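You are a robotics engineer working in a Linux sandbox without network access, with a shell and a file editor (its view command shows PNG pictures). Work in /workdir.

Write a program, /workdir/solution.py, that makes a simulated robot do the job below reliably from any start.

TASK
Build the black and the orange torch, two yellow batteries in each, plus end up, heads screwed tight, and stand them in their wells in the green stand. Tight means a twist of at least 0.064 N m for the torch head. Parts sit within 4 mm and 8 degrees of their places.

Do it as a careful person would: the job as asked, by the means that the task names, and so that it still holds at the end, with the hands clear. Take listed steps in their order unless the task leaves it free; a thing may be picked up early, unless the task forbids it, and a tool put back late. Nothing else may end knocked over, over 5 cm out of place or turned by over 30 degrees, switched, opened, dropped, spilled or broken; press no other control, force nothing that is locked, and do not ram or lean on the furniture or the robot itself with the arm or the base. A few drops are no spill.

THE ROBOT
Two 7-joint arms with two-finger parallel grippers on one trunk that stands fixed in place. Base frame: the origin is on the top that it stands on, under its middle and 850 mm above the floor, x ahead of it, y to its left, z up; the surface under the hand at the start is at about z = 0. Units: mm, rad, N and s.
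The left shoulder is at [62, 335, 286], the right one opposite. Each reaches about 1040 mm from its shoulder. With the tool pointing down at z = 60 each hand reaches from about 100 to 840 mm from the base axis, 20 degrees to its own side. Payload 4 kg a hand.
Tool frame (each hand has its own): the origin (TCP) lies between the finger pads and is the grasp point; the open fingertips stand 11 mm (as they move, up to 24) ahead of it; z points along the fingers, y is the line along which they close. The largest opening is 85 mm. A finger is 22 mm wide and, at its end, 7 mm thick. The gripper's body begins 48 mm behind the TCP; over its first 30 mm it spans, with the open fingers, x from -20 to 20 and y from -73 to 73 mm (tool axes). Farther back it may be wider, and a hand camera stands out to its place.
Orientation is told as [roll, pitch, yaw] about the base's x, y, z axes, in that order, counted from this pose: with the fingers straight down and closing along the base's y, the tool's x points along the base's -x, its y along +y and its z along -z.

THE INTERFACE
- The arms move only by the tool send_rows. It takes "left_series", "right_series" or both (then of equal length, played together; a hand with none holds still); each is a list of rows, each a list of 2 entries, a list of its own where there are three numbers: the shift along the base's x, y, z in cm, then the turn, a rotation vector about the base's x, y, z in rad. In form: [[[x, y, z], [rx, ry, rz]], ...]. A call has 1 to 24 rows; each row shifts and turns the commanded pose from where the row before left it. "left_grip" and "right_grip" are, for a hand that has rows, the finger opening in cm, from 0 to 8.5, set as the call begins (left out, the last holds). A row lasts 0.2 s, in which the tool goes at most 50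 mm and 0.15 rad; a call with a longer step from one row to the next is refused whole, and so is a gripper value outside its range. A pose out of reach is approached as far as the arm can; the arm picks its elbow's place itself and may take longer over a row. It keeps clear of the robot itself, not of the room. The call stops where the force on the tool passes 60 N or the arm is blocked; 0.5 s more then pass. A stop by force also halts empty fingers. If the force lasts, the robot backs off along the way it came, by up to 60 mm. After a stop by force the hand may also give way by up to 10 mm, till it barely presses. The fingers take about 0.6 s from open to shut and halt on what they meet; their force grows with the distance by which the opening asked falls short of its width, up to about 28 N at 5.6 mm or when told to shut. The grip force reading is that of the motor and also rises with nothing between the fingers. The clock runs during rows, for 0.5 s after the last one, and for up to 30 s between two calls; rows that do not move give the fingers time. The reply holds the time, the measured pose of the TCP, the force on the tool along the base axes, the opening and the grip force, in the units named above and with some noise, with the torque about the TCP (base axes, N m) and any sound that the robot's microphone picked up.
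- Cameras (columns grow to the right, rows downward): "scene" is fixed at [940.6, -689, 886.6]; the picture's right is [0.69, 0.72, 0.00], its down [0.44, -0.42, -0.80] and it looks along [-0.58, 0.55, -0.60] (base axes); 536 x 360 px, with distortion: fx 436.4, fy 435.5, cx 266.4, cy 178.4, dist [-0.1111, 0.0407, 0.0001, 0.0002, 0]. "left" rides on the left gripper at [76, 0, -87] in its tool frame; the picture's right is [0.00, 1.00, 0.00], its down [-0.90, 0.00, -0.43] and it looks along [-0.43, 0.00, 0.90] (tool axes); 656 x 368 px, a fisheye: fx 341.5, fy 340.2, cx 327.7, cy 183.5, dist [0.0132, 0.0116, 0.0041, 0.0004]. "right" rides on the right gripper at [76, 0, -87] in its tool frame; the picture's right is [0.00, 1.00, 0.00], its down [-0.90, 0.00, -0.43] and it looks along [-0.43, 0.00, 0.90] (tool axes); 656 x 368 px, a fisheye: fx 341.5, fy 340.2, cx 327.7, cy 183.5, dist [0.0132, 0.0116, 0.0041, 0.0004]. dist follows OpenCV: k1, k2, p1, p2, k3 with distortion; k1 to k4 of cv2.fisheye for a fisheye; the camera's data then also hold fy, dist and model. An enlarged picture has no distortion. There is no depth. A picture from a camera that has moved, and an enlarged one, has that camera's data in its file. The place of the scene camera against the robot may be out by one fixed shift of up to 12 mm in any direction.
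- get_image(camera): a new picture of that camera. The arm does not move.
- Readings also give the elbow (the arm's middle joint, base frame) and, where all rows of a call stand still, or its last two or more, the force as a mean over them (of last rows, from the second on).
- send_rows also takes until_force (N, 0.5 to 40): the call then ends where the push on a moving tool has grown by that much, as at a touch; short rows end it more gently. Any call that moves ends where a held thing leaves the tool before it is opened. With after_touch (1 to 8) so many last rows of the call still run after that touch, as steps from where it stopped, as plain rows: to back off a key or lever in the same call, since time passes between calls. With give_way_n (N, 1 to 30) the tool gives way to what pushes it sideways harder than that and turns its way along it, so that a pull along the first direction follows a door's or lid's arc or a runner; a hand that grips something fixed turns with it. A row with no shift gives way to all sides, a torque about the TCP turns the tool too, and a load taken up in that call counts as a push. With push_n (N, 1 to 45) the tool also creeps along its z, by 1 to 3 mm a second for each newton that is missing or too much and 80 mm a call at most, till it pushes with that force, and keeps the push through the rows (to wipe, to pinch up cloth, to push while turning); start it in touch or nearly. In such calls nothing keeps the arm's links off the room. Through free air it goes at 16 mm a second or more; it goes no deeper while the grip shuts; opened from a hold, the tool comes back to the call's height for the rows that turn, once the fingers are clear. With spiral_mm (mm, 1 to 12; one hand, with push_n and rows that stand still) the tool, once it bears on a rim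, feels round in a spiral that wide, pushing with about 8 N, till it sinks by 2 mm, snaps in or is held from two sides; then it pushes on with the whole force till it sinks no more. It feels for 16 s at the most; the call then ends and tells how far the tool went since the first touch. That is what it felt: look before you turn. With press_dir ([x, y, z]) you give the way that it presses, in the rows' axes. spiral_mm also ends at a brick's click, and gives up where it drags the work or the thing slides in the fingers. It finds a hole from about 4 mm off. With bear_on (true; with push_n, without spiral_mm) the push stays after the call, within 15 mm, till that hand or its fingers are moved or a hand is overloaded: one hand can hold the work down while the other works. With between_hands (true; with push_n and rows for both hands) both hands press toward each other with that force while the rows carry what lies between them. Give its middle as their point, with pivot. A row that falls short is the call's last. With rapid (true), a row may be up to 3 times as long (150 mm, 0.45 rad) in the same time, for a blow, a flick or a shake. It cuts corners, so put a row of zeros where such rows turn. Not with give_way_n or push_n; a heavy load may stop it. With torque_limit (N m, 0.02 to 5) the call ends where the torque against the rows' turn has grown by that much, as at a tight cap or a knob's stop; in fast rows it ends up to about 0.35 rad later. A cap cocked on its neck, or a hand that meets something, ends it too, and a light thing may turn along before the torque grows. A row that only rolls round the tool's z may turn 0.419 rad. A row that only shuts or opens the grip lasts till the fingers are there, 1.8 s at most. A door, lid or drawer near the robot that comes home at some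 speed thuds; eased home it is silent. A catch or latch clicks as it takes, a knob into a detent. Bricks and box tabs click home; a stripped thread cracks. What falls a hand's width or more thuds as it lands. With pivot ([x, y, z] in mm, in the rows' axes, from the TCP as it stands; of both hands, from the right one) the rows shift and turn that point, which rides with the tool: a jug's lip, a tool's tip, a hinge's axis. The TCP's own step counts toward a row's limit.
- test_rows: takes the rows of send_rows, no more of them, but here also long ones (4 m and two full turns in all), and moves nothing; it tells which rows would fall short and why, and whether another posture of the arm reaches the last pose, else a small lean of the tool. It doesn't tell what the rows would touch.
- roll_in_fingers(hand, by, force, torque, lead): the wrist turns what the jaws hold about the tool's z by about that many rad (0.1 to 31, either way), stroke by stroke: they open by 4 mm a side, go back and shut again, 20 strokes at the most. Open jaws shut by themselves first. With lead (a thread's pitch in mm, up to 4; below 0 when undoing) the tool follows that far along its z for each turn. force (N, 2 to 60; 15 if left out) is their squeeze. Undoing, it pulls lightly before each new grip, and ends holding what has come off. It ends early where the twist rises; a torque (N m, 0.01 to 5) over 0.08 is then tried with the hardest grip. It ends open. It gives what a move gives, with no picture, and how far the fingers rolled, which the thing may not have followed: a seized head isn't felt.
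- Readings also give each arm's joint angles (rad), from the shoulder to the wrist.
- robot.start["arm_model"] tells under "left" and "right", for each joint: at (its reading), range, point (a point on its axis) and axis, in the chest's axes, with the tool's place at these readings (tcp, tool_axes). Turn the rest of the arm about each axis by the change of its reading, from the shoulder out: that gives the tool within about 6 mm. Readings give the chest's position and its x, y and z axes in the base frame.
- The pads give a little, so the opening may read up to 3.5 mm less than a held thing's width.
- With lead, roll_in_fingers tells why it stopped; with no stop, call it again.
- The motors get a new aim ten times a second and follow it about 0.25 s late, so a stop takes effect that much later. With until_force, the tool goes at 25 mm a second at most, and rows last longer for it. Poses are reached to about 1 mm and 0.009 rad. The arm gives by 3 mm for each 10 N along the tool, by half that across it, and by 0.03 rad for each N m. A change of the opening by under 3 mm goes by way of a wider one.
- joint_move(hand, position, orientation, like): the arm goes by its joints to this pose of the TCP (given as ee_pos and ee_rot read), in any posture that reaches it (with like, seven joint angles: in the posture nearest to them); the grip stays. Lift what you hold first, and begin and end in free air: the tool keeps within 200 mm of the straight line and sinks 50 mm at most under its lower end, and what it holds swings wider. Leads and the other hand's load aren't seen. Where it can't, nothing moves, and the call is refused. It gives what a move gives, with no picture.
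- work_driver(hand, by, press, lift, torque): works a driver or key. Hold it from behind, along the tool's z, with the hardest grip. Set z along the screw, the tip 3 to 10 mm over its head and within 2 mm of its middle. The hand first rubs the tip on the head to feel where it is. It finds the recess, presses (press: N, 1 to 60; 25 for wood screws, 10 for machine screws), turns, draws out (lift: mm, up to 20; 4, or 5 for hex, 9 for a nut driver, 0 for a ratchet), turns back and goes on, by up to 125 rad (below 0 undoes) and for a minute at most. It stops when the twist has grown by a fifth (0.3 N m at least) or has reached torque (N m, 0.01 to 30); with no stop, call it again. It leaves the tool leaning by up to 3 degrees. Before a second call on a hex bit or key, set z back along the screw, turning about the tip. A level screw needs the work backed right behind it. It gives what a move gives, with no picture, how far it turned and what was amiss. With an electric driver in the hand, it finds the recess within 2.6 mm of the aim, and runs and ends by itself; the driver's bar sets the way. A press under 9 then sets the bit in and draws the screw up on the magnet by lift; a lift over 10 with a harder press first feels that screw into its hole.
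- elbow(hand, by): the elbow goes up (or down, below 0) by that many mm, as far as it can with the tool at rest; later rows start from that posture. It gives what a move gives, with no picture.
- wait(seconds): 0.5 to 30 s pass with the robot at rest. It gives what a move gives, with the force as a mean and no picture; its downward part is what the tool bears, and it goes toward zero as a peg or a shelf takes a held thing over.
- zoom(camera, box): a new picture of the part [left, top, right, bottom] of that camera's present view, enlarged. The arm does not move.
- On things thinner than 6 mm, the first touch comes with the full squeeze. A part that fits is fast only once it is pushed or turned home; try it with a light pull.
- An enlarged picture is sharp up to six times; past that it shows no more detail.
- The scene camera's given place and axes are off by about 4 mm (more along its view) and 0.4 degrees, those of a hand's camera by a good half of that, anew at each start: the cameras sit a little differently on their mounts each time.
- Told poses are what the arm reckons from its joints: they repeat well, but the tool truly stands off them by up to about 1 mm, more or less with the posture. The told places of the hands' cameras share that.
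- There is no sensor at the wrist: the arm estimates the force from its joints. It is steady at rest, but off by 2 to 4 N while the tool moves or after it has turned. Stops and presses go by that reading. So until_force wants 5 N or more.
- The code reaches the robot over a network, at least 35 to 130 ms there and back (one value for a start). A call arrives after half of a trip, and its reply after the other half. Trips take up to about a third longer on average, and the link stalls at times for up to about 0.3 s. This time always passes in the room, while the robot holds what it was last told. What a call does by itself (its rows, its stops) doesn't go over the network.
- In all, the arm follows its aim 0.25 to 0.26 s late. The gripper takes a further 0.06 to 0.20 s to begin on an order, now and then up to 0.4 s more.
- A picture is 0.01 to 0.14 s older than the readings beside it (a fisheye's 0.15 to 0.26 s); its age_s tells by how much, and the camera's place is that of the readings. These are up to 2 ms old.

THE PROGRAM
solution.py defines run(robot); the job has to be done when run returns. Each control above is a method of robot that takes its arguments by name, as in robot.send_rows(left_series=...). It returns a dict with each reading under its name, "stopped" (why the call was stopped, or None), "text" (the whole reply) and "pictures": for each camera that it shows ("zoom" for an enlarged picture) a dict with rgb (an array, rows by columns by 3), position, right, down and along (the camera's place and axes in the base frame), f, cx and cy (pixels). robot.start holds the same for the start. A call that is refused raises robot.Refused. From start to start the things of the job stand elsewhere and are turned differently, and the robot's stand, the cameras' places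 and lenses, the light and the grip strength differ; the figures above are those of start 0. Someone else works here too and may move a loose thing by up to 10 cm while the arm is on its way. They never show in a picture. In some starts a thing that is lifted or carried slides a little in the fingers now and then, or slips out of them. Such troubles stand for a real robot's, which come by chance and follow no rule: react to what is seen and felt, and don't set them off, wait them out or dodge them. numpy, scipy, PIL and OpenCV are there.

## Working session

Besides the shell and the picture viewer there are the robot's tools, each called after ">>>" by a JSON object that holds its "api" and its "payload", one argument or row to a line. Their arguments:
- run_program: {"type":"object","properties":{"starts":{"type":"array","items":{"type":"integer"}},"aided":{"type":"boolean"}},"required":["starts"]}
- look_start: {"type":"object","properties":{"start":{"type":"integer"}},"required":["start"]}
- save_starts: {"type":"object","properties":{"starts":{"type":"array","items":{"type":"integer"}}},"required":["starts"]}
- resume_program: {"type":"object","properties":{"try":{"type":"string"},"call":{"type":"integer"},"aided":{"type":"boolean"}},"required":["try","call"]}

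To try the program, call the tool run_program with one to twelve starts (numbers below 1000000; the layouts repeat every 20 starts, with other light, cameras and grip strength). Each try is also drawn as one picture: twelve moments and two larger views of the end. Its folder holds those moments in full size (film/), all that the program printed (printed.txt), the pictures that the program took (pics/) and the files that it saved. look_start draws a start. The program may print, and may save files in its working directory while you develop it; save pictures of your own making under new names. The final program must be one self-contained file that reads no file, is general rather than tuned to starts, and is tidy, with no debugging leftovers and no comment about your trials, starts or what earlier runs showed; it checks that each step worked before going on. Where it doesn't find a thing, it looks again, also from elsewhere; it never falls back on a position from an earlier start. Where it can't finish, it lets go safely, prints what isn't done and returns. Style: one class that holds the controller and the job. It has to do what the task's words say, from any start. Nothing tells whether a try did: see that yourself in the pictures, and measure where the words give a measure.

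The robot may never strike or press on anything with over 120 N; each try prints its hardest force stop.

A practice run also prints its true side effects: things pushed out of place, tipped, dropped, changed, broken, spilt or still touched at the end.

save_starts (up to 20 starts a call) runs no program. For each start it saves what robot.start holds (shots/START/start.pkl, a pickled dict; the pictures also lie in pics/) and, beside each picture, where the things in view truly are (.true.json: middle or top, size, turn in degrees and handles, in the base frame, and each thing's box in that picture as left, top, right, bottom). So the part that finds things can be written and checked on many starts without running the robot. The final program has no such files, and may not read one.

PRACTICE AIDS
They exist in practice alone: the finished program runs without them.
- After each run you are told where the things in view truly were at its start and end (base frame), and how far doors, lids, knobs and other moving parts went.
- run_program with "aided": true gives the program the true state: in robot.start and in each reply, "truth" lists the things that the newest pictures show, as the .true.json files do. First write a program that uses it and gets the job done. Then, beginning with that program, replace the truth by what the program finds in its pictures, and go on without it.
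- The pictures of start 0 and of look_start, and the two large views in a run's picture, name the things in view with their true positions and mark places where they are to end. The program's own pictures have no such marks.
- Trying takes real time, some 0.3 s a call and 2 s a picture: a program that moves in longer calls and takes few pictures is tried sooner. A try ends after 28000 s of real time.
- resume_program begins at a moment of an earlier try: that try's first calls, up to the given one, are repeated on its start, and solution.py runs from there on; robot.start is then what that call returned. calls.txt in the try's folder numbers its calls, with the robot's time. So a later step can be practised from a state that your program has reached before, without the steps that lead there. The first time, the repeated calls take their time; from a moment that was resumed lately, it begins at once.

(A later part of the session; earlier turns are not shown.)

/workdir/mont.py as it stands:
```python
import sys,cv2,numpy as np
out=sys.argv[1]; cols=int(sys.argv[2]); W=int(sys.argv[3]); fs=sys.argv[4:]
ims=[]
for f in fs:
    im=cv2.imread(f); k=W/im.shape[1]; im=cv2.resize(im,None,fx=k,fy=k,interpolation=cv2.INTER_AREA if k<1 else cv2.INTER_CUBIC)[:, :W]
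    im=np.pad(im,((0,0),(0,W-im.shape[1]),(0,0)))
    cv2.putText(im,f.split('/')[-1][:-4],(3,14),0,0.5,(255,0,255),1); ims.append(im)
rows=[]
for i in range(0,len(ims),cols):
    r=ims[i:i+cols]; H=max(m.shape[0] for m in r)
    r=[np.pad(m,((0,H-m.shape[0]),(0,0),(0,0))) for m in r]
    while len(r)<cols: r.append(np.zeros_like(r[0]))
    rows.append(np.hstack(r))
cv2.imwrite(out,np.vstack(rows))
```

```bash
cd /workdir && sed -n 330,660p solution.py
```

```text
        else:
            continue
        if kind == 'side':
            count = int(min((level - more[0]) * distance / np.hypot(distance, height), 40))
            angles, levels = np.repeat([-flank, flank], count), np.tile(np.linspace(level, more[0], count), 2)
        else:
            angles = np.linspace(first, last, int((last - first) * max(radius, 6) / 1.3))
            levels = np.full(len(angles), level)
        radial = np.outer(np.cos(angles), toward) + np.outer(np.sin(angles), sideways)
        if kind == 'ring' and more:
            depth, mouth = more
            sight = radius * radial + (distance * toward - radius * radial) * depth / abs(height - level)
            radial, levels = radial[norm(sight) < mouth], levels[norm(sight) < mouth]
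        tangent = 0 * radial + axis if kind == 'side' else np.cross(axis, radial)
        out = {'band': 0 * radial - axis, 'end': radial + facing * axis}.get(kind, radial)
        pieces.append((top + np.outer(levels, axis) + radius * radial, tangent, out,
                       np.full(len(out), plane), np.full(len(out), sign)))
    return [np.concatenate(column) for column in zip(*pieces)]


def contour_in(view, outline, top, axis):
    """The contour's points that a view shows, with their pixels, pixel normals, planes and signs."""
    points, tangent, out, plane, sign = contour(outline, top, axis, view['eye'])
    pixels = project(view, points)
    normal = unit(project(view, points + 0.1 * tangent) - pixels)[:, ::-1] * [1, -1]
    normal *= np.sign(dot(normal, project(view, points + 0.1 * out) - pixels))[:, None]
    shown = inside(view, pixels) & ~hidden(view, points)
    return points[shown], pixels[shown], normal[shown], plane[shown], sign[shown]


def match(view, outline, guesses, blur):
    """Tries guesses (top, axis, shifts) of an outline's place. Returns the best one's score, top and axis.

    Each point counts for it where it lies on an edge that is blur (mm) wide, and against it where not.
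    """
    width = max(1.0, blur * pixels_per_mm(view, guesses[0][0]))
    planes = {row[3]: cv2.GaussianBlur(view['planes'][row[3]], (0, 0), 0.7 * width) for row in outline}
    best = -np.inf, guesses[0][0], guesses[0][1]
    for top, axis, shifts in guesses:
        points, _, normal, plane, sign = contour_in(view, outline, top, axis)
        if len(points) < 20:
            continue
        pixels, step = project(view, points[:, None] + shifts), width * normal[:, None]
        slope = sample_planes(planes, plane, pixels + step) - sample_planes(planes, plane, pixels - step)
        slope = np.where(sign[:, None] == 0, np.abs(slope), slope * sign[:, None])
        scores = np.sum(np.tanh(slope / 0.15) - 0.3, axis=0)
        if scores.max() > best[0]:
            best = scores.max(), top + shifts[np.argmax(scores)], axis
    return best


def edge_points(view, outline, top, axis, reach):
    """The strongest edge within reach (mm) of each contour point: points, normals, edge pixels, strengths."""
    points, pixels, normal, plane, sign = contour_in(view, [row for row in outline if row[0] != 'hint'], top, axis)
    width = max(3.0, reach * pixels_per_mm(view, top))
    steps = np.arange(-width - 1.5, width + 1.51, 0.5)
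    values = sample_planes(view['planes'], plane, pixels[:, None] + steps[None, :, None] * normal[:, None])
    slope = values[:, 6:] - values[:, :-6]
    slope = np.where(sign[:, None] == 0, np.abs(slope), slope * sign[:, None])
    best = np.argmax(slope * (1 - 0.4 * (steps[3:-3] / width) ** 2), axis=1)
    return points, normal, pixels + steps[3:-3][best][:, None] * normal, slope[np.arange(len(points)), best]


def remounted(view, error):
    """The view with its camera shifted (mm) and turned (rad) in the tool frame."""
    tool = view['tool']
    return dict(view, eye=view['eye'] + tool @ error[:3], axes=turn(tool @ error[3:]) @ view['axes'])


MOUNT_SPREAD = np.array([3.0, 2.5, 4.5, 0.004, 0.004, 0.004])


@dataclass
class Fit:
    """Where an outline was found, the share of it that lies on edges, and so many points in all."""
    top: np.ndarray
    axis: np.ndarray
    share: float
    count: int
    mount: np.ndarray

    @property
    def score(self):
        return (self.share - 0.55) * self.count


def fit(views, outline, top, axis, shifts, turns, mount=False, reaches=(1.5, 0.8, 0.5)):
    """Fits an outline to the edges in views, from top and axis.

    The three shifts (mm) and two turns (rotation vectors) tell by about how much it may be off.
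    With mount, the camera's error of mounting is fitted too.
    """
    def unpack(x):
        seen = [remounted(view, x[5:] * MOUNT_SPREAD) for view in views] if mount else views
        return top + x[:3] @ shifts, turn(x[3:5] @ turns), seen

    def misses(x, matches):
        centre, rotation, seen = unpack(x)
        return np.concatenate([dot(project(view, centre + local @ rotation.T) - found, normal) / scale
                               for view, (local, normal, found, scale) in zip(seen, matches)])

    def cost(x, matches, spread):
        miss = misses(x, matches) / spread
        return np.concatenate([0.3 * np.sign(miss) * np.sqrt(np.log1p(miss ** 2)), x])

    x = np.zeros(11 if mount else 5)
    for reach in reaches:
        centre, rotation, seen = unpack(x)
        matches, count = [], 0
        for view in seen:
            points, normal, found, strength = edge_points(view, outline, centre, rotation @ axis, reach)
            good = strength > 0.025
            count += len(points)
            matches.append(((points[good] - centre) @ rotation, normal[good], found[good], pixels_per_mm(view, centre)))
        x = least_squares(cost, x, args=(matches, 0.3 * reach), x_scale='jac', max_nfev=25).x
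    centre, rotation, _ = unpack(x)
    tolerance = max(0.4, norm(views[0]['eye'] - centre) / 600)
    share = np.sum(np.abs(misses(x, matches)) < tolerance) / max(count, 40)
    return Fit(centre, rotation @ axis, share, count, x[5:] * MOUNT_SPREAD if mount else np.zeros(6))


def fit_standing(view, outline, top, axis, span, doubt=0.2):
    """Finds an outline of known level and axis within span (mm) of where it is expected.

    doubt tells by about how much its level may seem to be off.
    """
    plane, sight, start = square_to(axis), unit(top - view['eye']), top
    for reach, step in ((span, 1.2), (3.5, 0.35)):
        start = match(view, outline, [(start, axis, grid(*(reach * plane), step=step))], step)[1]
    found = fit([view], outline, start, axis, np.vstack([20 * plane, doubt * sight]), 0.002 * plane)
    sight = found.top - view['eye']
    return replace(found, top=found.top + sight * dot(top - found.top, axis) / dot(sight, axis))


def fit_lying(view, outline, top, axis, length, span, sweep):
    """Finds the outline of a lying part within span (mm) and sweep (rad) of where it is expected."""
    for reach, arc, step in ((span, sweep, 1.5), (3.0, 5 / length, 0.7)):
        middle, shifts = top - axis * length / 2, grid([reach, 0, 0], [0, reach, 0], step=step)
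        axes = turn(grid(arc * UP, step=3 * step / length)) @ axis
        _, top, axis = match(view, outline, [(middle + a * length / 2, a, shifts) for a in axes], step)
    return fit([view], outline, top, axis, np.diag([20, 20, 0.7]), np.array([0.3 * UP, 0.02 * np.cross(UP, axis)]))


def fit_leaning(view, outline, flat, radius, length):
    """Fits the outline of a part that has only one end on the bench, from a fit that took it to lie flat."""
    middle, side = flat.top - flat.axis * length / 2, unit(np.cross(UP, flat.axis))
    ray = (view['eye'] - middle) / (view['eye'] - middle)[2]
    axes = unit(flat.axis + grid(0.9 * ray, 13 / length * side, step=4 / length))
    levels = radius * norm(axes[:, :2]) + np.abs(axes[:, 2]) * length / 2
    tops = middle + np.outer(levels - middle[2], ray) + axes * length / 2
    shifts = grid(14 * np.cross(side, UP), 6 * side, step=1.5)
    _, top, axis = match(view, outline, [(top, axis, shifts) for top, axis in zip(tops, axes)], 1.5)
    return fit([view], outline, top, axis, np.diag([20, 20, 0.7]), np.array([0.3 * UP, 0.1 * side]),
               reaches=(2.5, 1.5, 0.8, 0.5))


def fit_mount(views, tops, outline, axis):
    """How a hand's camera is off on its mount, from views in which an outline of known level seemed to be at tops.

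    Returns the outline's fit, with that error.
    """
    def misses(x):
        seen = [(project(remounted(view, x[3:] * MOUNT_SPREAD), tops[0] + x[:3]) - project(view, top))
                / (0.2 * pixels_per_mm(view, top)) for view, top in zip(views, tops)]
        return np.concatenate(seen + [x[3:], [x[:3] @ axis / 0.3]])

    x = least_squares(misses, np.zeros(9), loss='soft_l1', f_scale=2).x
    plane, error = square_to(axis), x[3:] * MOUNT_SPREAD
    found = fit([remounted(view, error) for view in views], outline, tops[0] + x[:3], axis,
                np.vstack([20 * plane, 0.3 * axis]), 0.005 * plane, mount=True, reaches=(2.0, 1.2, 0.8, 0.5))
    return replace(found, mount=error + found.mount)


def find_tab(view, barrel):
    """The direction of the brass tab on a barrel's rim, which lies over its switch; None if it does not show."""
    if dot(unit(view['eye'] - barrel.top), barrel.axis) < 0.25:
        return None
    directions = around(barrel.axis, 360)
    points = barrel.top + np.array([14.3, 14.8, 15.3])[:, None, None] * directions
    plane = view['planes'][LIGHT] if barrel.colour == 'black' else -view['planes'][ORANGE]
    arcs = (np.arange(360)[:, None] + np.arange(-16, 17)) % 360
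    values = sample(plane, project(view, points)).min(axis=0)[arcs]
    heights = np.minimum(np.mean(values[:, 9:14] - values[:, :5], axis=1),
                         np.mean(values[:, -14:-9] - values[:, -5:], axis=1))
    heights[hidden(view, points[0])[arcs].mean(axis=1) > 0.2] = 0
    peak = np.argmax(heights)
    if heights[peak] < 0.05:
        return None
    profile = values[peak] - np.linspace(values[peak, :3].mean(), values[peak, -3:].mean(), 33)
    return unit(np.clip(profile / np.median(profile[10:-10]) - 0.3, 0, 0.4) @ directions[arcs[peak]])


# The things of the job

@dataclass(eq=False)
class Part:
    """A round part, told by the middle of its top face and the direction from its foot to its top.

    top is None while its place is not known; it is then sought from `near` on. key is the direction of a
    barrel's switch, sunk how deep the part sits in something, turned how far a head has been screwed on, and
    missed where a close look did not show the part. vain_axes are the tool's axes in grasps that came to nothing.
    """
    colour: str
    kind: str
    top: np.ndarray = None
    axis: np.ndarray = field(default_factory=UP.copy)
    key: np.ndarray = None
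    sunk: float = 0.0
    turned: float = 0.0
    near: np.ndarray = None
    missed: list = field(default_factory=list)
    vain_axes: list = field(default_factory=list)

    def __str__(self):
        return f'{self.colour} {self.kind}'

    @property
    def radius(self):
        return SIZES[self.kind][0]

    @property
    def least_radius(self):
        return SIZES['barrel' if self.kind == 'torch' else self.kind][0]

    @property
    def mean_radius(self):
        return (self.least_radius + self.radius) / 2

    @property
    def length(self):
        return SIZES[self.kind][1]

    @property
    def by_ends(self):
        """Whether this part, told in the tool frame, has its ends toward the fingers."""
        return abs(self.axis[1]) > 0.7

    @property
    def widths(self):
        """The least and the greatest width of this part, told in the tool frame, between the fingers."""
        return (self.length, self.length) if self.by_ends else (2 * self.least_radius, 2 * self.radius)

    @property
    def middle(self):
        return self.top - self.axis * self.length / 2

    @property
    def foot(self):
        return self.top - self.axis * self.length

    @property
    def floor(self):
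        """The level of the part's lowest point."""
        return max(min(self.top[2], self.foot[2]) - self.mean_radius * norm(self.axis[:2]), 0.0)

    @property
    def lying(self):
        return abs(self.axis[2]) < 0.7

    @property
    def outline(self):
        """What shows of the part: of one that sits in something, only its top."""
        shown = {'barrel': 'rim'}.get(self.kind, 'lens') if self.sunk else self.kind
        return OUTLINES[f'{self.colour} {shown}']

    @property
    def reversed(self):
        return replace(self, top=self.foot, axis=-self.axis)

    def lose(self, near=None):
        self.near, self.top, self.sunk, self.turned = self.middle if near is None else near, None, 0.0, 0.0

    def spheres(self):
        first, last = self.radius * 0.7, self.length - self.radius * 0.7
        levels = np.linspace(first, max(first, last), int(1.5 * self.length / self.radius) + 1)
        return np.column_stack([self.top - np.outer(levels, self.axis), np.full(len(levels), self.radius * 1.1)])

    def carried(self, position, axes):
        """This part, which is told in the tool frame, in the base frame."""
        return replace(self, top=position + axes @ self.top, axis=axes @ self.axis,
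                       key=None if self.key is None else axes @ self.key)

    def gripped(self, position, axes):
        """This part in the frame of a tool at this pose."""
        return self.carried(-axes.T @ position, axes.T)

    def tool_poses(self, top, axis, keys):
        """Tool poses that bring this part, told in the tool frame, to top and axis, turned toward each of keys."""
        key = square_to(self.axis)[0] if self.key is None else self.key
        axes = frame(axis, keys) @ frame(self.axis, key).T
        return top - axes @ self.top, axes


@dataclass
class Seat:
    """Where a part is to go: a mouth with its outline (None for the bare bench), and how deep the foot goes in.

    In a firm seat the part comes to bear; in another it is let go as far down as the fingers can take it.
    key is the direction in which a barrel's switch has to point.
    """
    outline: str
    top: np.ndarray
    axis: np.ndarray
    depth: float
    firm: bool
    key: np.ndarray = None


@dataclass
class Grasp:
    """A tool pose about a part and the way out from it. From a direct one the part goes straight to its seat."""
    hand: str
    position: np.ndarray
    axes: np.ndarray
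    way_out: np.ndarray
    opening: float
    direct: bool


class Trouble(Exception):
    """A step did not work."""


class Missing(Trouble):
    """A part is nowhere to be seen."""


class TorchBuilder:
    """The controller of both arms, and the job."""

    def __init__(self, robot):
```

```bash
cd /workdir && P=runs/027_start131/pics && python3 mont.py m131.png 5 300 $P/196_zoom.png $P/207_zoom.png $P/209_zoom.png $P/212_zoom.png $P/216_zoom.png $P/217_right.png $P/219_zoom.png $P/220_zoom.png $P/221_zoom.png $P/226_zoom.png $P/227_zoom.png $P/231_right.png $P/232_zoom.png $P/233_zoom.png $P/234_zoom.png $P/240_right.png $P/241_zoom.png $P/244_zoom.png $P/259_zoom.png $P/260_left.png && sed -n 190,262p runs/027_start131/calls.txt | tr '\n' ';'
```

```text
190 291.4 s zoom;191 293.6 s zoom;192 294.6 s zoom;193 297.0 s zoom;194 297.8 s zoom;195 298.7 s zoom;196 301.6 s send_rows;197 303.2 s joint_move;198 303.3 s get_image;199 303.4 s zoom;200 309.0 s zoom;201 313.0 s zoom;202 317.2 s send_rows;203 319.6 s send_rows;204 321.4 s joint_move;205 323.6 s send_rows;206 323.7 s get_image;207 323.8 s zoom;208 329.7 s zoom;209 331.6 s zoom;210 333.5 s zoom;211 335.4 s zoom;212 337.2 s zoom;213 340.4 s send_rows;214 342.5 s send_rows;215 345.0 s joint_move;216 347.1 s send_rows;217 348.9 s joint_move;218 351.1 s send_rows;219 352.9 s joint_move;220 354.8 s send_rows;221 356.8 s send_rows;222 358.5 s joint_move;223 358.5 s zoom;224 358.9 s get_image;225 359.1 s zoom;226 361.4 s zoom;227 362.2 s zoom;228 363.1 s zoom;229 364.1 s zoom;230 366.7 s send_rows;231 368.3 s send_rows;232 369.8 s joint_move;233 369.8 s get_image;234 369.9 s zoom;235 372.1 s zoom;236 372.9 s zoom;237 373.9 s zoom;238 374.8 s zoom;239 375.7 s zoom;240 376.6 s zoom;241 377.5 s zoom;242 378.4 s zoom;243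 381.8 s send_rows;244 384.2 s send_rows;245 386.0 s joint_move;246 386.1 s get_image;247 386.2 s zoom;248 388.3 s zoom;249 389.2 s zoom;250 390.0 s zoom;251 390.9 s zoom;252 391.8 s zoom;253 392.7 s zoom;254 393.6 s zoom;255 394.6 s zoom;256 397.4 s send_rows;257 397.5 s get_image;258 397.6 s zoom;259 399.7 s zoom;260 400.6 s zoom;261 401.3 s zoom;262 402.0 s zoom;
```

View /workdir/m131.png

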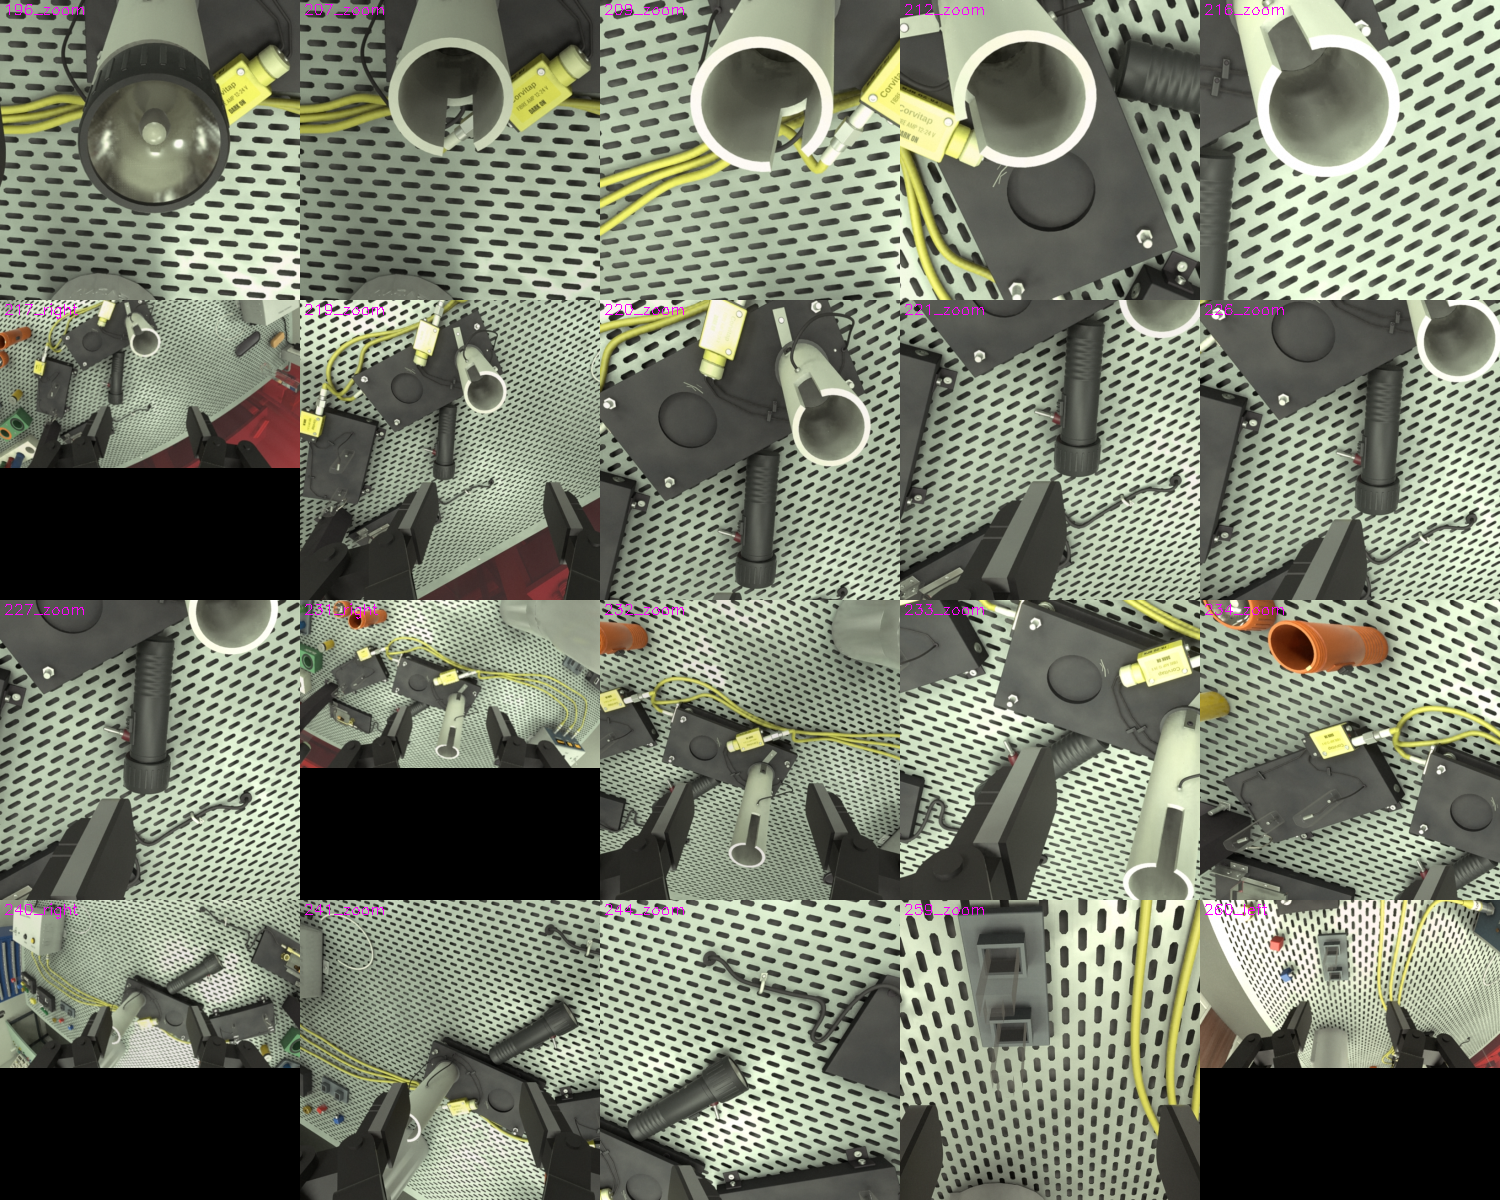

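```bash
cd /workdir && cat src/e_job.py
```

```text
    # Handling

    @staticmethod
    def off_floor(part, positions, axes, width):
        """The positions, raised as needed to keep the fingers off what a part rests on."""
        lowest = positions[:, 2] + fingertip(width) * axes[:, 2, 2] - np.abs(axes[:, 2, :2]) @ [11, width / 2 + 12]
        return positions + np.outer(np.maximum(part.floor + 2.5 - lowest, 0), UP)

    def side_grasps(self, part, tilts):
        """Grasps all round a part near its top: positions, axes, ways out, tilts against its axis, and the width.

        With a tilt above zero the camera sees the part more from the side.
        """
        tilt, toward = np.repeat(tilts, 24)[:, None], np.tile(around(part.axis, 24), (len(tilts), 1))
        cos, sin = np.cos(tilt), np.sin(tilt)
        axes = frame(-part.axis * cos - toward * sin, toward * cos - part.axis * sin)
        fair = (axes[:, 2, 2] < -0.4) & (np.abs(axes[:, 2, 1]) < 0.28)
        axes, tilt, width = axes[fair], tilt[fair], 2 * part.radius
        positions = part.top - (FINGER_REACH - fingertip(width) * np.cos(tilt) - 11 * np.abs(np.sin(tilt))) * part.axis
        ways_out = 0 * positions + (part.axis if part.sunk else UP)
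        return self.off_floor(part, positions, axes, width), axes, ways_out, tilt[:, 0], width

    def end_grasps(self, part):
        """Such grasps by the two ends of a lying part, with their tilts about its axis."""
        tilt = np.radians(np.tile(np.arange(-60, 61, 15), 2))
        ways_out = turn(np.outer(tilt, part.axis)) @ across(UP, part.axis)
        axes = frame(-ways_out, np.cross(np.outer(np.repeat([-1, 1], len(tilt) // 2), part.axis), ways_out))
        positions = part.middle + (fingertip(part.length) - 8) * ways_out
        return self.off_floor(part, positions, axes, part.length), axes, ways_out, tilt, part.length

    @staticmethod
    def takings(hold):
        """The axes, in the frame of the tool that holds a part, with which the other hand can take it by its top."""
        axes, holder = frame(-hold.axis, around(hold.axis, 4)), hand_spheres(hold.widths[0])
        tops = np.tile(hold.top, (4, 1))
        gaps = [sphere_gaps(placed(hand_spheres(2 * hold.radius + play), tops + back * hold.axis, axes), holder)
                for play, back in ((0, 0), (22, 0), (22, 30))]
        return axes[(np.min(gaps, axis=0) > 2) & (not hold.by_ends)]

    def clear_grasps(self, part, hands, tilts):
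        """All grasps for which there is room, each with a cost and its tilt, the cheapest first.

        For a fallen part, those that graze the margin round its neighbours come last.
        """
        kinds = [self.side_grasps(part, tilts), self.side_grasps(part.reversed, tilts)]
        if part.lying and part.length > 100:
            shortened = replace(part.reversed, top=part.foot + 30 * part.axis)
            kinds.append(self.side_grasps(shortened, np.radians([-90, 90])))
        elif part.lying:
            kinds.append(self.end_grasps(part))
        options = []
        for hand in hands:
            for kind, (positions, axes, ways_out, tilt, width) in enumerate(kinds):
                costs = np.minimum(np.abs(tilt) * 4, 5) + self.effort(hand, positions, axes)
                costs += 15 * np.abs(axes[:, 2, 1]) * part.lying + 3 * ((tilt < -0.4) | (tilt > 1.1)) * (kind == 0)
                for vain in part.vain_axes:
                    costs += 5 * (np.abs(axes[:, :, 1] @ vain[:, 1]) > 0.9)
                    costs += 5 * (np.sum(axes * vain, axis=(1, 2)) > 2.75)
                for play in (20.0, 11.0, 6.0):
                    gaps = [self.room(hand, positions + rise * ways_out, axes, width + play, [part])
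                            for rise in (0, 15, max(70, part.sunk + 35))]
                    total = costs + 40 / play + np.maximum(20 - np.minimum(gaps[1], gaps[2] - 10), 0) / 4
                    least = np.min(gaps, axis=0)
                    total += np.clip(4 - gaps[0], 0, 4) * (not part.lying)
                    total += (least <= 0.5) * (40 - 4 * np.clip(least, -5, 1))
                    for i in np.flatnonzero(least > (-3.5 if part.lying else 0.5)):
                        grasp = Grasp(hand, positions[i], axes[i], ways_out[i], width + play, kind == 0)
                        options.append((total[i], abs(tilt[i]), grasp))
        return sorted(options, key=lambda option: option[0])

    def plan_grasp(self, part, seat, hands=HANDS, tilts=np.radians(np.arange(-90, 91, 15))):
        """The best grasp: if it may be, one by the top with which the hand can take the part straight to the seat.

        Next come those from which it is stood up anew or passes to the other hand, last those that only move it.
        """
        axial = replace(part, top=np.zeros(3), axis=-UP, key=None)
        onward = {hand: self.seat_poses(OTHER[hand], axial, seat)[2].min() if seat else np.inf for hand in hands}
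        least, best = np.inf, None
        for cost, tilt, grasp in self.clear_grasps(part, hands, tilts):
            if cost > least:
                break
            hold = part.gripped(grasp.position, grasp.axes)
            if not grasp.direct:
                cost += 4 + min(onward[grasp.hand], 8) if len(self.takings(hold)) else 25
            elif seat:
                further = self.seat_poses(grasp.hand, hold, seat)[2].min()
                grasp.direct = bool(np.isfinite(further))
                cost += further if grasp.direct else 8 if tilt < 1.1 or part.length > 100 else 25
            if cost < least:
                least, best = cost, grasp
        if best is None:
            raise Trouble(f'no hand can grip the {part}')
        return best

    def seat_poses(self, hand, hold, seat):
        """Tool poses that bring the held part's foot to the mouth of a seat, and their costs (inf: it can't be)."""
        keys = around(seat.axis, 24) if seat.key is None or hold.key is None else seat.key[None]
        positions, axes = hold.tool_poses(seat.top + hold.length * seat.axis, seat.axis, keys)
        opening = 2 * hold.radius + 16
        things = [part for part in self.parts if part.top is not None and norm(part.top - seat.top) < 10]
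        gaps = [self.room(hand, positions - depth * seat.axis, axes, opening, things)
                for depth in (seat.depth - (14 if seat.outline else 3), -40)]
        costs = self.strain(hand, positions + 40 * seat.axis, axes) + np.maximum(30 - gaps[1], 0) / 10
        return positions, axes, np.where(np.min(gaps, axis=0) > 6, costs, np.inf)

    def approach(self, part, seat, **limits):
        """Sets the open fingers of a fitting hand about a part. Returns the grasp."""
        if part.top is None:
            self.search([part])
        if part.lying:
            self.examine_end(part)
        try:
            grasp = self.plan_grasp(part, seat, **limits)
        except Trouble:
            if not part.sunk:
                part.missed.append(part.middle)
                part.lose()
            raise
        hand = grasp.hand
        self.park(OTHER[hand])
        self.grip(hand, grasp.opening)
        try:
            self.hover(hand, grasp.position + 70 * grasp.way_out, grasp.axes, part.outline, part.top, part.axis)
            self.examine(hand, part)
            self.park(OTHER[hand])
            grasp = self.plan_grasp(part, seat, hands=[hand], **limits)
            above = grasp.position + (2 * part.radius + 8 if part.lying else FINGER_REACH + 9) * grasp.way_out
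            self.grip(hand, grasp.opening)
            self.go(hand, above, grasp.axes)
            self.settle(hand, above, grasp.axes, grasp.way_out)
            stopped = all(self.line(hand, grasp.position, grasp.axes, step=4, until_force=7) for _ in range(2))
            if stopped and norm(self.position(hand) - grasp.position) > 3:
                self.move(hand, above + 20 * grasp.way_out)
                raise Trouble(f'the {hand} hand met something beside the {part}')
        except Trouble:
            part.vain_axes += [grasp.axes] * (part.top is not None)
            raise
        return grasp

    def take(self, hand, part, pose):
        """Shuts the fingers on a part at this pose. Returns whether they hold it."""
        opening = self.opening(hand)
        self.grip(hand, 0)
        hold = pose.gripped(self.position(hand), self.axes(hand))
        if not hold.widths[0] - 6 < self.opening(hand) < hold.widths[1] + 3:
            self.grip(hand, opening)
            return False
        if not hold.by_ends:
            hold.top, hold.axis = hold.top * [1, 0, 1], unit(hold.axis * [1, 0, 1])
        self.held[hand], self.hold[hand] = part, hold
        return True

    def pick(self, part, seat):
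        grasp = self.approach(part, seat)
        hand, self.taken_by[grasp.hand] = grasp.hand, grasp
        held = self.take(hand, part, part)
        self.shift(hand, (part.sunk + 35) * grasp.way_out, step=12)
        if not held:
            raise Trouble(f'the {hand} hand missed the {part}')
        if part.lying and not self.hold[hand].by_ends:
            self.gauge(hand)

    def meeting(self, giver):
        """Poses of both hands at which the part that one holds can pass to the other."""
        taker, hold = OTHER[giver], self.hold[giver]
        tops = np.array([[x, y, z] for x in (260.0, 320, 380) for y in (-70, 0, 70) for z in (190, 260, 330)])
        directions = unit([[x, SIDE[taker], z] for x in (-0.6, -0.3, 0, 0.3, 0.6) for z in (-0.5, 0, 0.5)])
        poses = [(*hold.tool_poses(top, axis, around(axis, 12)), np.tile(top, (12, 1)), np.tile(axis, (12, 1)))
                 for top in tops for axis in directions]
        takings = self.takings(hold)
        positions, axes, tops, directions = (np.concatenate(column * len(takings)) for column in zip(*poses))
        taking = axes @ np.repeat(takings, len(axes) // len(takings), axis=0)
        stops = [(giver, positions, axes), (giver, positions - 80 * axes[:, :, 2], axes), (taker, tops, taking),
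                 (taker, tops + 90 * directions, taking)]
        ease = np.min([np.minimum(self.reach_margin(*stop), 100 * (ROLL_LIMIT - np.abs(self.roll(*stop))))
                       for stop in stops], axis=0)
        best = np.argsort(tops[:, 2] / 30 + 6 * angle(axes[:, :, 2], -UP) - np.minimum(ease, 35))[:200]
        gaps = np.min([self.room(hand, p[best], a[best], 65) for hand, p, a in stops], axis=0)
        if gaps.max() < 15:
            raise Trouble('the hands cannot meet')
        index = best[np.argmax(gaps >= min(30, gaps.max()))]
        return positions[index], axes[index], taking[index]

    def hand_over(self, giver):
        """Passes a part that is held by its foot to the other hand, which takes it by its top."""
        taker, part = OTHER[giver], self.held[giver]
        position, axes, taking = self.meeting(giver)
        self.park(taker)
        self.go(giver, position, axes)
        self.grip(taker, 2 * part.radius + 22)
        pose = self.load(giver)
        self.go(taker, pose.top + 170 * pose.axis, taking)
        try:
            self.move(taker, pose.top + 65 * pose.axis, taking)
            self.check_hold(giver)
            fingers = placed(hand_spheres(self.opening(giver)), self.position(giver), self.axes(giver))
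            view = dict(self.close_up(taker, pose.top, pose.radius + 22), cover=fingers)
            plane = square_to(pose.axis)
            top = match(view, pose.outline, [(pose.top, pose.axis, grid(*(16 * plane), step=1.2))], 1.2)[1]
            found = fit([view], pose.outline, top, pose.axis, np.vstack([20 * plane, 3 * pose.axis]), 0.06 * plane,
                        reaches=(2.5, 1.5, 0.8, 0.5))
            if found.share < 0.45:
                raise Trouble(f'the {part} does not show in the {giver} hand')
            pose.top, pose.axis = found.top, found.axis
            pose.key = find_tab(view, pose) if part.kind == 'barrel' else None
            self.hold[giver] = pose.gripped(self.position(giver), self.axes(giver))
            taking = frame(-pose.axis, taking[:, 0])
            goal = pose.top - (FINGER_REACH - fingertip(2 * part.radius)) * pose.axis
            if self.clearance(taker, goal + np.outer([0, 32], pose.axis), taking, self.opening(taker)).min() < 12:
                raise Trouble(f'the {taker} arm has no room to take the {part}')
            self.settle(taker, goal + 32 * pose.axis, taking, pose.axis)
            self.line(taker, goal, taking, step=4, until_force=7)
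            self.check_hold(giver)
            if norm(self.position(taker) - goal) > 4 or not self.take(taker, part, pose):
                raise Trouble(f'the {taker} hand missed the {part}')
        except Trouble:
            self.shift(taker, -110 * self.axes(taker)[:, 2])
            raise
        self.taken_by.pop(taker, None)
        self.release(giver, 22)
        self.shift(giver, -80 * self.axes(giver)[:, 2])
        self.park(giver)

    def depth(self, hand, seat):
        """How deep the foot of the held part is in a seat."""
        return (seat.top - self.load(hand).foot) @ seat.axis

    def lower(self, hand, seat, depth):
        """Lowers the held part gently along a seat's axis, until it is that deep or bears. Returns how deep it is."""
        reached = [self.depth(hand, seat)] * 2
        while self.line(hand, self.position(hand) - (depth - reached[-1]) * seat.axis, step=2, until_force=5):
            reached.append(self.depth(hand, seat))
            if reached[-1] > seat.depth - 2 or reached[-1] < reached[-3 if reached[-1] > 20 else -2] + 1.5:
                break
        return self.depth(hand, seat)

    def feel_in(self, hand, seat):
        """Feels round on the rim of a seat, pushing lightly, until the held part sinks in."""
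        self.call('send_rows', **{hand + '_series': [STILL] * 3}, push_n=4, spiral_mm=4,
                  press_dir=(-seat.axis).tolist())
        self.check_hold(hand)

    def turn_in(self, hand, seat, goal):
        """Turns a barrel whose switch bears on the tube to and fro, to find the slot. Returns its depth."""
        position, axes, pivot = self.position(hand) + 2.5 * seat.axis, self.axes(hand), self.load(hand).top
        for by in (0.05, -0.05, 0.1, -0.1, 0.16, -0.16, 0.22, -0.22):
            rotation = turn(by * seat.axis)
            self.move(hand, pivot + rotation @ (position - pivot), rotation @ axes)
            if self.lower(hand, seat, goal) > SWITCH_LEVEL + 5:
                break
        return self.depth(hand, seat)

    def align(self, hand, seat, height):
        """Sets the held part in line with a seat, its foot that high over the mouth."""
        hold = self.hold[hand]
        axes = swing(self.load(hand).axis, seat.axis) @ self.axes(hand)
        if seat.key is not None:
            axes = turn(seat.axis * angle_about(seat.axis, axes @ hold.key, seat.key)) @ axes
        mouth = seat.top - axes @ hold.foot
        self.go(hand, mouth + 28 * seat.axis, axes)
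        self.settle(hand, mouth + height * seat.axis, axes, seat.axis)

    def insert(self, hand, seat):
        """Puts the held part into a seat and lets it go."""
        part = self.held[hand]
        self.park(OTHER[hand])
        positions, axes, costs = self.seat_poses(hand, self.hold[hand], seat)
        best = np.argmin(costs + self.effort(hand, positions, axes))
        self.hover(hand, positions[best] + 38 * seat.axis, axes[best], OUTLINES[seat.outline], seat.top, seat.axis)
        if not self.gauge(hand) or (seat.key is not None and self.hold[hand].key is None):
            raise Trouble(f'it does not show how the {part} sits in the hand')
        view = dict(self.close_up(hand, seat.top, 36), cover=self.load(hand).spheres())
        found = fit_standing(view, OUTLINES[seat.outline], seat.top, seat.axis, 3)
        if found.share > (0.4 if norm(found.top - seat.top) < 3 else 0.8):
            seat.top = found.top
        elif found.share < 0.4 and found.count > 60 and dot(unit(view['eye'] - seat.top), seat.axis) > 0.6:
            raise Trouble(f'the {seat.outline} is not where it was')
        self.align(hand, seat, 6)
        goal = seat.depth + 1.5 * seat.firm
        depth = self.lower(hand, seat, goal)
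        for _ in range(3):
            if seat.key is not None and abs(depth - SWITCH_LEVEL) < 5:
                depth = self.turn_in(hand, seat, goal)
            elif depth < seat.depth - (1 if seat.firm else 4):
                self.feel_in(hand, seat)
                depth = self.depth(hand, seat)
                if 3 < depth < seat.depth - 2:
                    depth = self.lower(hand, seat, goal)
        if depth < seat.depth - (2.8 if seat.firm else 8):
            self.shift(hand, (depth + 30) * seat.axis, step=12)
            raise Trouble(f'the {part} did not go into the {seat.outline}')
        self.release(hand)
        self.shift(hand, 45 * seat.axis, step=20)

    def free_spots(self, hand, seat, room):
        """The spots of the bench that have that much room round them, the handiest first."""
        spots = grid([240, 0, 0], [0, 330, 0], step=30) + [330, 30, 0]
        probes = np.column_stack([spots, np.zeros(len(spots))])[:, None]
        free = np.minimum(box_gaps(probes, np.vstack([self.boxes, MOUNTS])),
                          sphere_gaps(probes, np.concatenate(self.loose_spheres())))
        away = sum(norm(aside(spots - place, UP)) for place in [self.position(hand)] + ([seat.top] if seat else []))
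        order = np.argsort(away / 8 - np.minimum(free, room + 35))
        return spots[order[free[order] > room]]

    def set_down(self, hand, seat):
        """Stands the held part on a free spot of the bench from which a hand can take it straight to the seat."""
        part = self.held[hand]
        for spot in self.free_spots(hand, seat, 40)[:80]:
            place = Seat(None, spot, UP, 0.0, True)
            positions, axes, costs = self.seat_poses(hand, self.hold[hand], place)
            standing = Part(part.colour, part.kind, spot + part.length * UP)
            try:
                if np.isfinite(costs).any() and (not seat or self.plan_grasp(standing, seat).direct):
                    break
            except Trouble:
                continue
        else:
            raise Trouble(f'there is no room to stand the {part} up')
        self.park(OTHER[hand])
        self.go(hand, positions + 38 * UP, axes, costs + self.effort(hand, positions, axes))
        self.align(hand, place, 8 if self.gauge(hand) else 26)
        self.lower(hand, place, 4)
        standing = self.load(hand)
        part.top, part.axis, part.key, part.sunk = standing.foot * [1, 1, 0] + part.length * UP, UP, standing.key, 0.0
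        self.release(hand, 20)
        self.shift(hand, 45 * UP, step=20)

    def lay_down(self, hand, seat):
        """Puts the held part on a free spot of the bench, to rest there as it did where it was picked up."""
        part, grasp = self.held[hand], self.taken_by[hand]
        spots = self.free_spots(hand, seat, 20 + part.length / 2)[:10]
        middles = np.repeat(spots, 12, axis=0) + (part.middle[2] - part.floor) * UP
        turns = turn(np.outer(np.arange(len(middles)) * np.pi / 6, UP))
        positions, axes = middles + turns @ (grasp.position - part.middle), turns @ grasp.axes
        costs = self.effort(hand, positions, axes) + np.arange(len(middles)) / 100
        costs[self.room(hand, positions + 10 * UP, axes, grasp.opening) < 8] = np.inf
        self.park(OTHER[hand])
        best = self.go(hand, positions + 30 * UP, axes, costs)
        self.line(hand, positions[best] - UP, axes[best], step=2, until_force=5)
        part.top = middles[best] + turns[best] @ (part.top - part.middle)
        part.axis, part.key = turns[best] @ part.axis, None
        part.vain_axes.append(axes[best])
        self.release(hand, 14)
        self.shift(hand, 45 * UP, step=20)

    def put_down(self, hand, seat=None):
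        """Stands the held part on the bench or, if the hand can't, lays it down."""
        part = self.held[hand]
        try:
            if self.by_top(hand):
                return self.set_down(hand, seat)
        except Trouble as trouble:
            if not self.held[hand] or hand not in self.taken_by or part.sunk:
                raise
            print(trouble)
        self.lay_down(hand, seat)

    def can_insert(self, hand, seat):
        """Whether the hand can put what it holds into the seat; a barrel's switch has to show for that."""
        hold = self.hold[hand]
        top_shows = dot(unit(self.camera[hand]['eye'] - hold.top), hold.axis) >= 0.25
        blind = seat.key is not None and hold.key is None and not top_shows
        return self.by_top(hand) and not blind and np.isfinite(self.seat_poses(hand, hold, seat)[2]).any()

    def bring(self, part, seat, seated):
        """Takes a part to a seat, turning it over or regripping it as needed, until seated() sees it there."""
        tries, in_doubt = 0, False
        for _ in range(30):
            hand = self.holder(part)
            try:
                if hand is None and in_doubt:
                    in_doubt = False
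                    if seated():
                        return
                elif hand is None:
                    tries = 0
                    self.pick(part, seat)
                elif tries < 2 and self.can_insert(hand, seat):
                    tries, in_doubt = tries + 1, True
                    self.insert(hand, seat)
                elif tries < 2 and not self.by_top(hand) and len(self.takings(self.hold[hand])):
                    tries += 1
                    self.hand_over(hand)
                    tries = 0
                else:
                    in_doubt = False
                    self.put_down(hand, seat)
            except Missing:
                raise
            except Trouble as trouble:
                print(trouble)
        raise Trouble(f'the {part} could not be put into the {seat.outline}')

    # The job

    def survey(self):
        """Finds the furniture and the parts, and works out how the cameras sit."""
        self.find_stand()
        loose = [Part('yellow', 'battery') for _ in range(4)] + [Part('orange', 'barrel'), Part('orange', 'head')]
        barrel = Part('black', 'barrel', self.tube.top + PROUD * self.tube.axis, self.tube.axis, sunk=TUBE_DEPTH)
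        self.parts = loose + [barrel, Part('black', 'head', self.nest, -UP)]
        self.search(loose)
        error = self.calibrate('right', 'orange well', self.wells['orange'].top, UP)[0].top - self.wells['orange'].top
        for well in self.wells.values():
            well.top = well.top + error
        found, views = self.calibrate('left', 'black rim', barrel.top, barrel.axis)
        barrel.top, barrel.axis = found.top, found.axis
        tabs = [tab for tab in (find_tab(view, barrel) for view in views) if tab is not None]
        if not tabs:
            raise Trouble("the black barrel's switch is not to be seen")
        self.tube.top, self.tube.axis = found.top - PROUD * found.axis, found.axis
        self.tube.key = across(np.median(tabs, axis=0), found.axis)

    def part(self, colour, kind):
        return next(part for part in self.parts if (part.colour, part.kind) == (colour, kind))

    def mount_barrel(self, colour):
        barrel = self.part(colour, 'barrel')
        if not barrel.sunk:
            self.bring(barrel, self.tube, lambda: self.sits(barrel, self.tube, TUBE_DEPTH))

    def load_batteries(self, colour):
        """Loads the nearest two batteries. One that is lost or hemmed in is left till the others are used."""
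        barrel, count = self.part(colour, 'barrel'), 0
        while count < 2:
            batteries = [part for part in self.parts if part.kind == 'battery']
            battery = min(batteries, key=lambda part: np.inf if part.top is None else norm(part.top - barrel.top))

            def loaded():
                if self.count_batteries(barrel) == count + 1:
                    return True
                battery.lose(battery.near if battery.top is None else barrel.top)
                return False

            rim = Seat(colour + ' rim', barrel.top, barrel.axis, battery.length - FINGER_REACH - 3, False)
            try:
                self.bring(battery, rim, loaded)
            except Missing:
                if all(part.top is None for part in batteries):
                    raise
                battery.missed.clear()
            else:
                self.parts.remove(battery)
                count += 1

    def fit_head(self, colour):
        barrel, head = self.part(colour, 'barrel'), self.part(colour, 'head')
        rim = Seat(colour + ' rim', barrel.top, barrel.axis, 7.4, True)
        for _ in range(3):
            if not head.sunk:
                self.bring(head, rim, lambda: self.sits(head, rim, rim.depth))
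            try:
                self.screw(head, rim)
            except Trouble as trouble:
                print(trouble)
                continue
            self.parts.remove(barrel)
            head.kind, head.sunk = 'torch', TUBE_DEPTH
            head.top = rim.top + aside(head.top - rim.top, rim.axis) + 20 * rim.axis
            return
        raise Trouble(f'the {head} could not be screwed on')

    def screw(self, head, rim):
        """Turns the head until the twist rises after the thread's full turn, and tries that twist once more."""
        hand = self.approach(head, None, tilts=np.zeros(1)).hand
        self.grip(hand, 0)
        for _ in range(5 if self.opening(hand) > 2 * head.radius - 6 else 0):
            reply = self.call('roll_in_fingers', hand=hand, by=7.5, force=20, torque=TWIST, lead=2.6)
            rolled, rose = reply['fingers rolled'], 'twist' in str(reply['stopped'])
            head.turned += rolled
            if rose and head.turned > 4 and rolled < 0.3:
                self.shift(hand, 45 * head.axis, step=20)
                return
            if rose and head.turned <= 4:
                self.call('roll_in_fingers', hand=hand, by=-head.turned - 1, force=20, lead=-2.6)
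                head.turned = 0.0
            if head.turned == 0 or not rose:
                self.grip(hand, 0)
                self.feel_in(hand, rim)
        self.grip(hand, 2 * head.radius + 20)
        self.shift(hand, 45 * head.axis, step=20)
        raise Trouble(f'the {head} does not screw tight')

    def stand(self, colour):
        torch, well = self.part(colour, 'torch'), self.wells[colour]
        self.bring(torch, well, lambda: self.sits(torch, well, well.depth))

    def withdraw(self):
        """Sets down what a hand still holds, and takes both hands clear."""
        for hand in HANDS:
            try:
                if self.held[hand]:
                    self.put_down(hand)
            except Trouble as trouble:
                print(trouble)
        for hand in HANDS:
            try:
                self.park(hand)
            except Trouble as trouble:
                print(trouble)

    def work(self):
        steps = [('find the parts', self.survey, ())]
        for colour in ('black', 'orange'):
            steps += [(f'put the {colour} barrel in the tube', self.mount_barrel, (colour,)),
                      (f'load the {colour} barrel', self.load_batteries, (colour,)),
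                      (f'screw on the {colour} head', self.fit_head, (colour,)),
                      (f'stand the {colour} torch in its well', self.stand, (colour,))]
        try:
            while steps:
                steps[0][1](*steps[0][2])
                steps.pop(0)
            print('Both torches are built and stand in their wells.')
        except Trouble as trouble:
            print(f'Stopped: {trouble}. Not done: ' + '; '.join(step[0] for step in steps) + '.')
        self.withdraw()
```

```bash
cd /workdir && cat runs/027_start131/pics/221_zoom.json | head -c 900; echo; ls runs/027_start131/pics | grep 221; cat dev/off.py | head -80; grep -n "def picture" -A48 src/c_control.py
```

```text
{"position": [284.1, 237.0, 412.2], "right": [0.4064, 0.8766, 0.2579], "down": [0.7618, -0.4808, 0.434], "along": [0.5045, 0.0202, -0.8632], "f": 971.8, "cx": 604.4, "cy": 251.7, "age_s": 0.163}
221_zoom.json
221_zoom.png
import sys,pickle,glob; sys.path.insert(0,'/workdir')
from core import *
np.set_printoptions(precision=2,suppress=True,linewidth=200)
class Run:
    def __init__(s,k):
        s.d=glob.glob(f'/workdir/runs/{k}*')[0]; x=pickle.load(open(s.d+'/views.pkl','rb')); s.views,s.truths=x[:2]; s.fits=x[2] if len(x)>2 else []
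    def view(s,n):
        rgb=cv2.imread(f'{s.d}/v{n:03d}.png')[...,::-1].copy(); return dict(s.views[n],rgb=rgb,planes=colour_planes(rgb))
def rows(views,outline,top,axis,reach=1.2):
    out=[]
    for row in outline:
        m=[];st=[]
        for v in views:
            if len(contour_in(v,[row],top,axis)[0])==0: continue
            p,n,f,s=edge_points(v,[row],top,axis,reach); m+=list(dot(f-project(v,p),n)/pixels_per_mm(v,top)); st+=list(s)
        m=np.array(m); out.append(f'{row[0]}{row[1]}@{row[2]}: n{len(m)} '+(f'{np.median(m):+.2f} ±{np.median(abs(m-np.median(m))):.2f} s{np.median(st):.2f}' if len(m) else ''))
    return ' | '.join(out)
def draw(view,outline,top,axis,im=None,col=(255,0,255)):
    im=view['rgb'].copy() if im is None else im
    for p in contour_in(view,outline,top,axis)[1]: cv2.circle(im,(int(p[0]*16),int(p[1]*16)),16,col,-1,cv2.LINE_AA,4)
    return im
def sheet(ims,cols,size=500,name='/workdir/v/m.png'):
    ims=[cv2.resize(i,(size,size*i.shape[0]//i.shape[1]),interpolation=cv2.INTER_AREA) for i in ims]; ims=[np.pad(i,((0,size-i.shape[0]),(0,0),(0,0))) for i in ims]; ims+=[0*ims[0]]*(-len(ims)%cols)
    cv2.imwrite(name,np.vstack([np.hstack(ims[i:i+cols]) for i in range(0,len(ims),cols)])[...,::-1])
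OFF=[(0,0),(50,-100),(50,-150),(0,0),(50,-50),(0,0),(0,0),(50,-100),(0,0),(0,100),(50,50),(0,0),(50,-50),(50,-50),(0,-50),(50,0),(50,-100),(50,-100),(50,-50),(0,0)]
78:    def picture(self, camera):
79-        return self.make_view(camera, self.call('get_image', camera=camera)['pictures'][camera])
80-
81-    def close_up(self, camera, points, margin):
82-        """An enlarged picture of what lies within margin (mm) of the points."""
83-        lens, points = self.lens(camera), np.reshape(points, (-1, 3))
84-        size = np.array(lens['rgb'].shape[1::-1])
85-        pixels, spare = project(lens, points), margin * pixels_per_mm(lens, points)[:, None]
86-        low, high = np.clip([(pixels - spare).min(axis=0), (pixels + spare).max(axis=0)], 0, size)
87-        half = np.clip(max(high - low) / 2, size[0] / 12, size[1] / 2 - 1)
88-        middle = np.clip((low + high) / 2, half, size - half - 1)
89-        box = [int(v) for v in (*(middle - half), *(middle + half))]
90-        return self.make_view(camera, self.call('zoom', camera=camera, box=box)['pictures']['zoom'])
91-
92-    # Reach and clearance
93-
94-    def posture(self, hand, position, along):
95-        """Elbow, wrist and forearm direction, elbow up, for TCP positions and tool directions."""
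96-        upper, fore, tool = self.links
97-        wrist = position - tool * along
98-        span = wrist - self.shoulder[hand]
99-        length = norm(span)[..., None]
100-        ahead = (upper ** 2 - fore ** 2 + length ** 2) / (2 * length)
101-        rise = np.sqrt(np.maximum(upper ** 2 - ahead ** 2, 0))
102-        elbow = self.shoulder[hand] + ahead * unit(span) + rise * across(UP, unit(span))
103-        return elbow, wrist, unit(wrist - elbow)
104-
105-    def roll(self, hand, position, axes):
106-        """The angle of the last joint at this pose; it is zero where the camera faces away from the arm."""
107-        along = axes[..., 2]
108-        return angle_about(along, self.posture(hand, position, along)[2], axes[..., 0])
109-
110-    def present_roll(self, hand):
111-        roll = self.roll(hand, self.position(hand), self.axes(hand))
112-        joint = self.roll_sign[hand] * self.state[hand + '_joint angles'][6]
113-        return roll + 2 * np.pi * np.round((joint - roll) / (2 * np.pi))
114-
115-    def rolled(self, hand, position, along, roll):
116-        """The tool's axes for a direction and an angle of the last joint."""
117-        zero = across(self.posture(hand, position, along)[2], along)
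118-        roll = np.asarray(roll)[..., None]
119-        return frame(along, np.cos(roll) * zero + np.sin(roll) * np.cross(along, zero))
120-
121-    def planned_joints(self, hand):
122-        """The joint angles with which the arm would have its elbow up at the present pose."""
123-        position, along, sign = self.position(hand), self.axes(hand)[:, 2], self.roll_sign[hand]
124-        elbow, wrist, fore = self.posture(hand, position, along)
125-        upper, out = unit(elbow - self.shoulder[hand]), across(wrist - self.shoulder[hand], UP)
126-        twist = angle_about(fore, np.cross(upper, fore), np.cross(fore, along))
```

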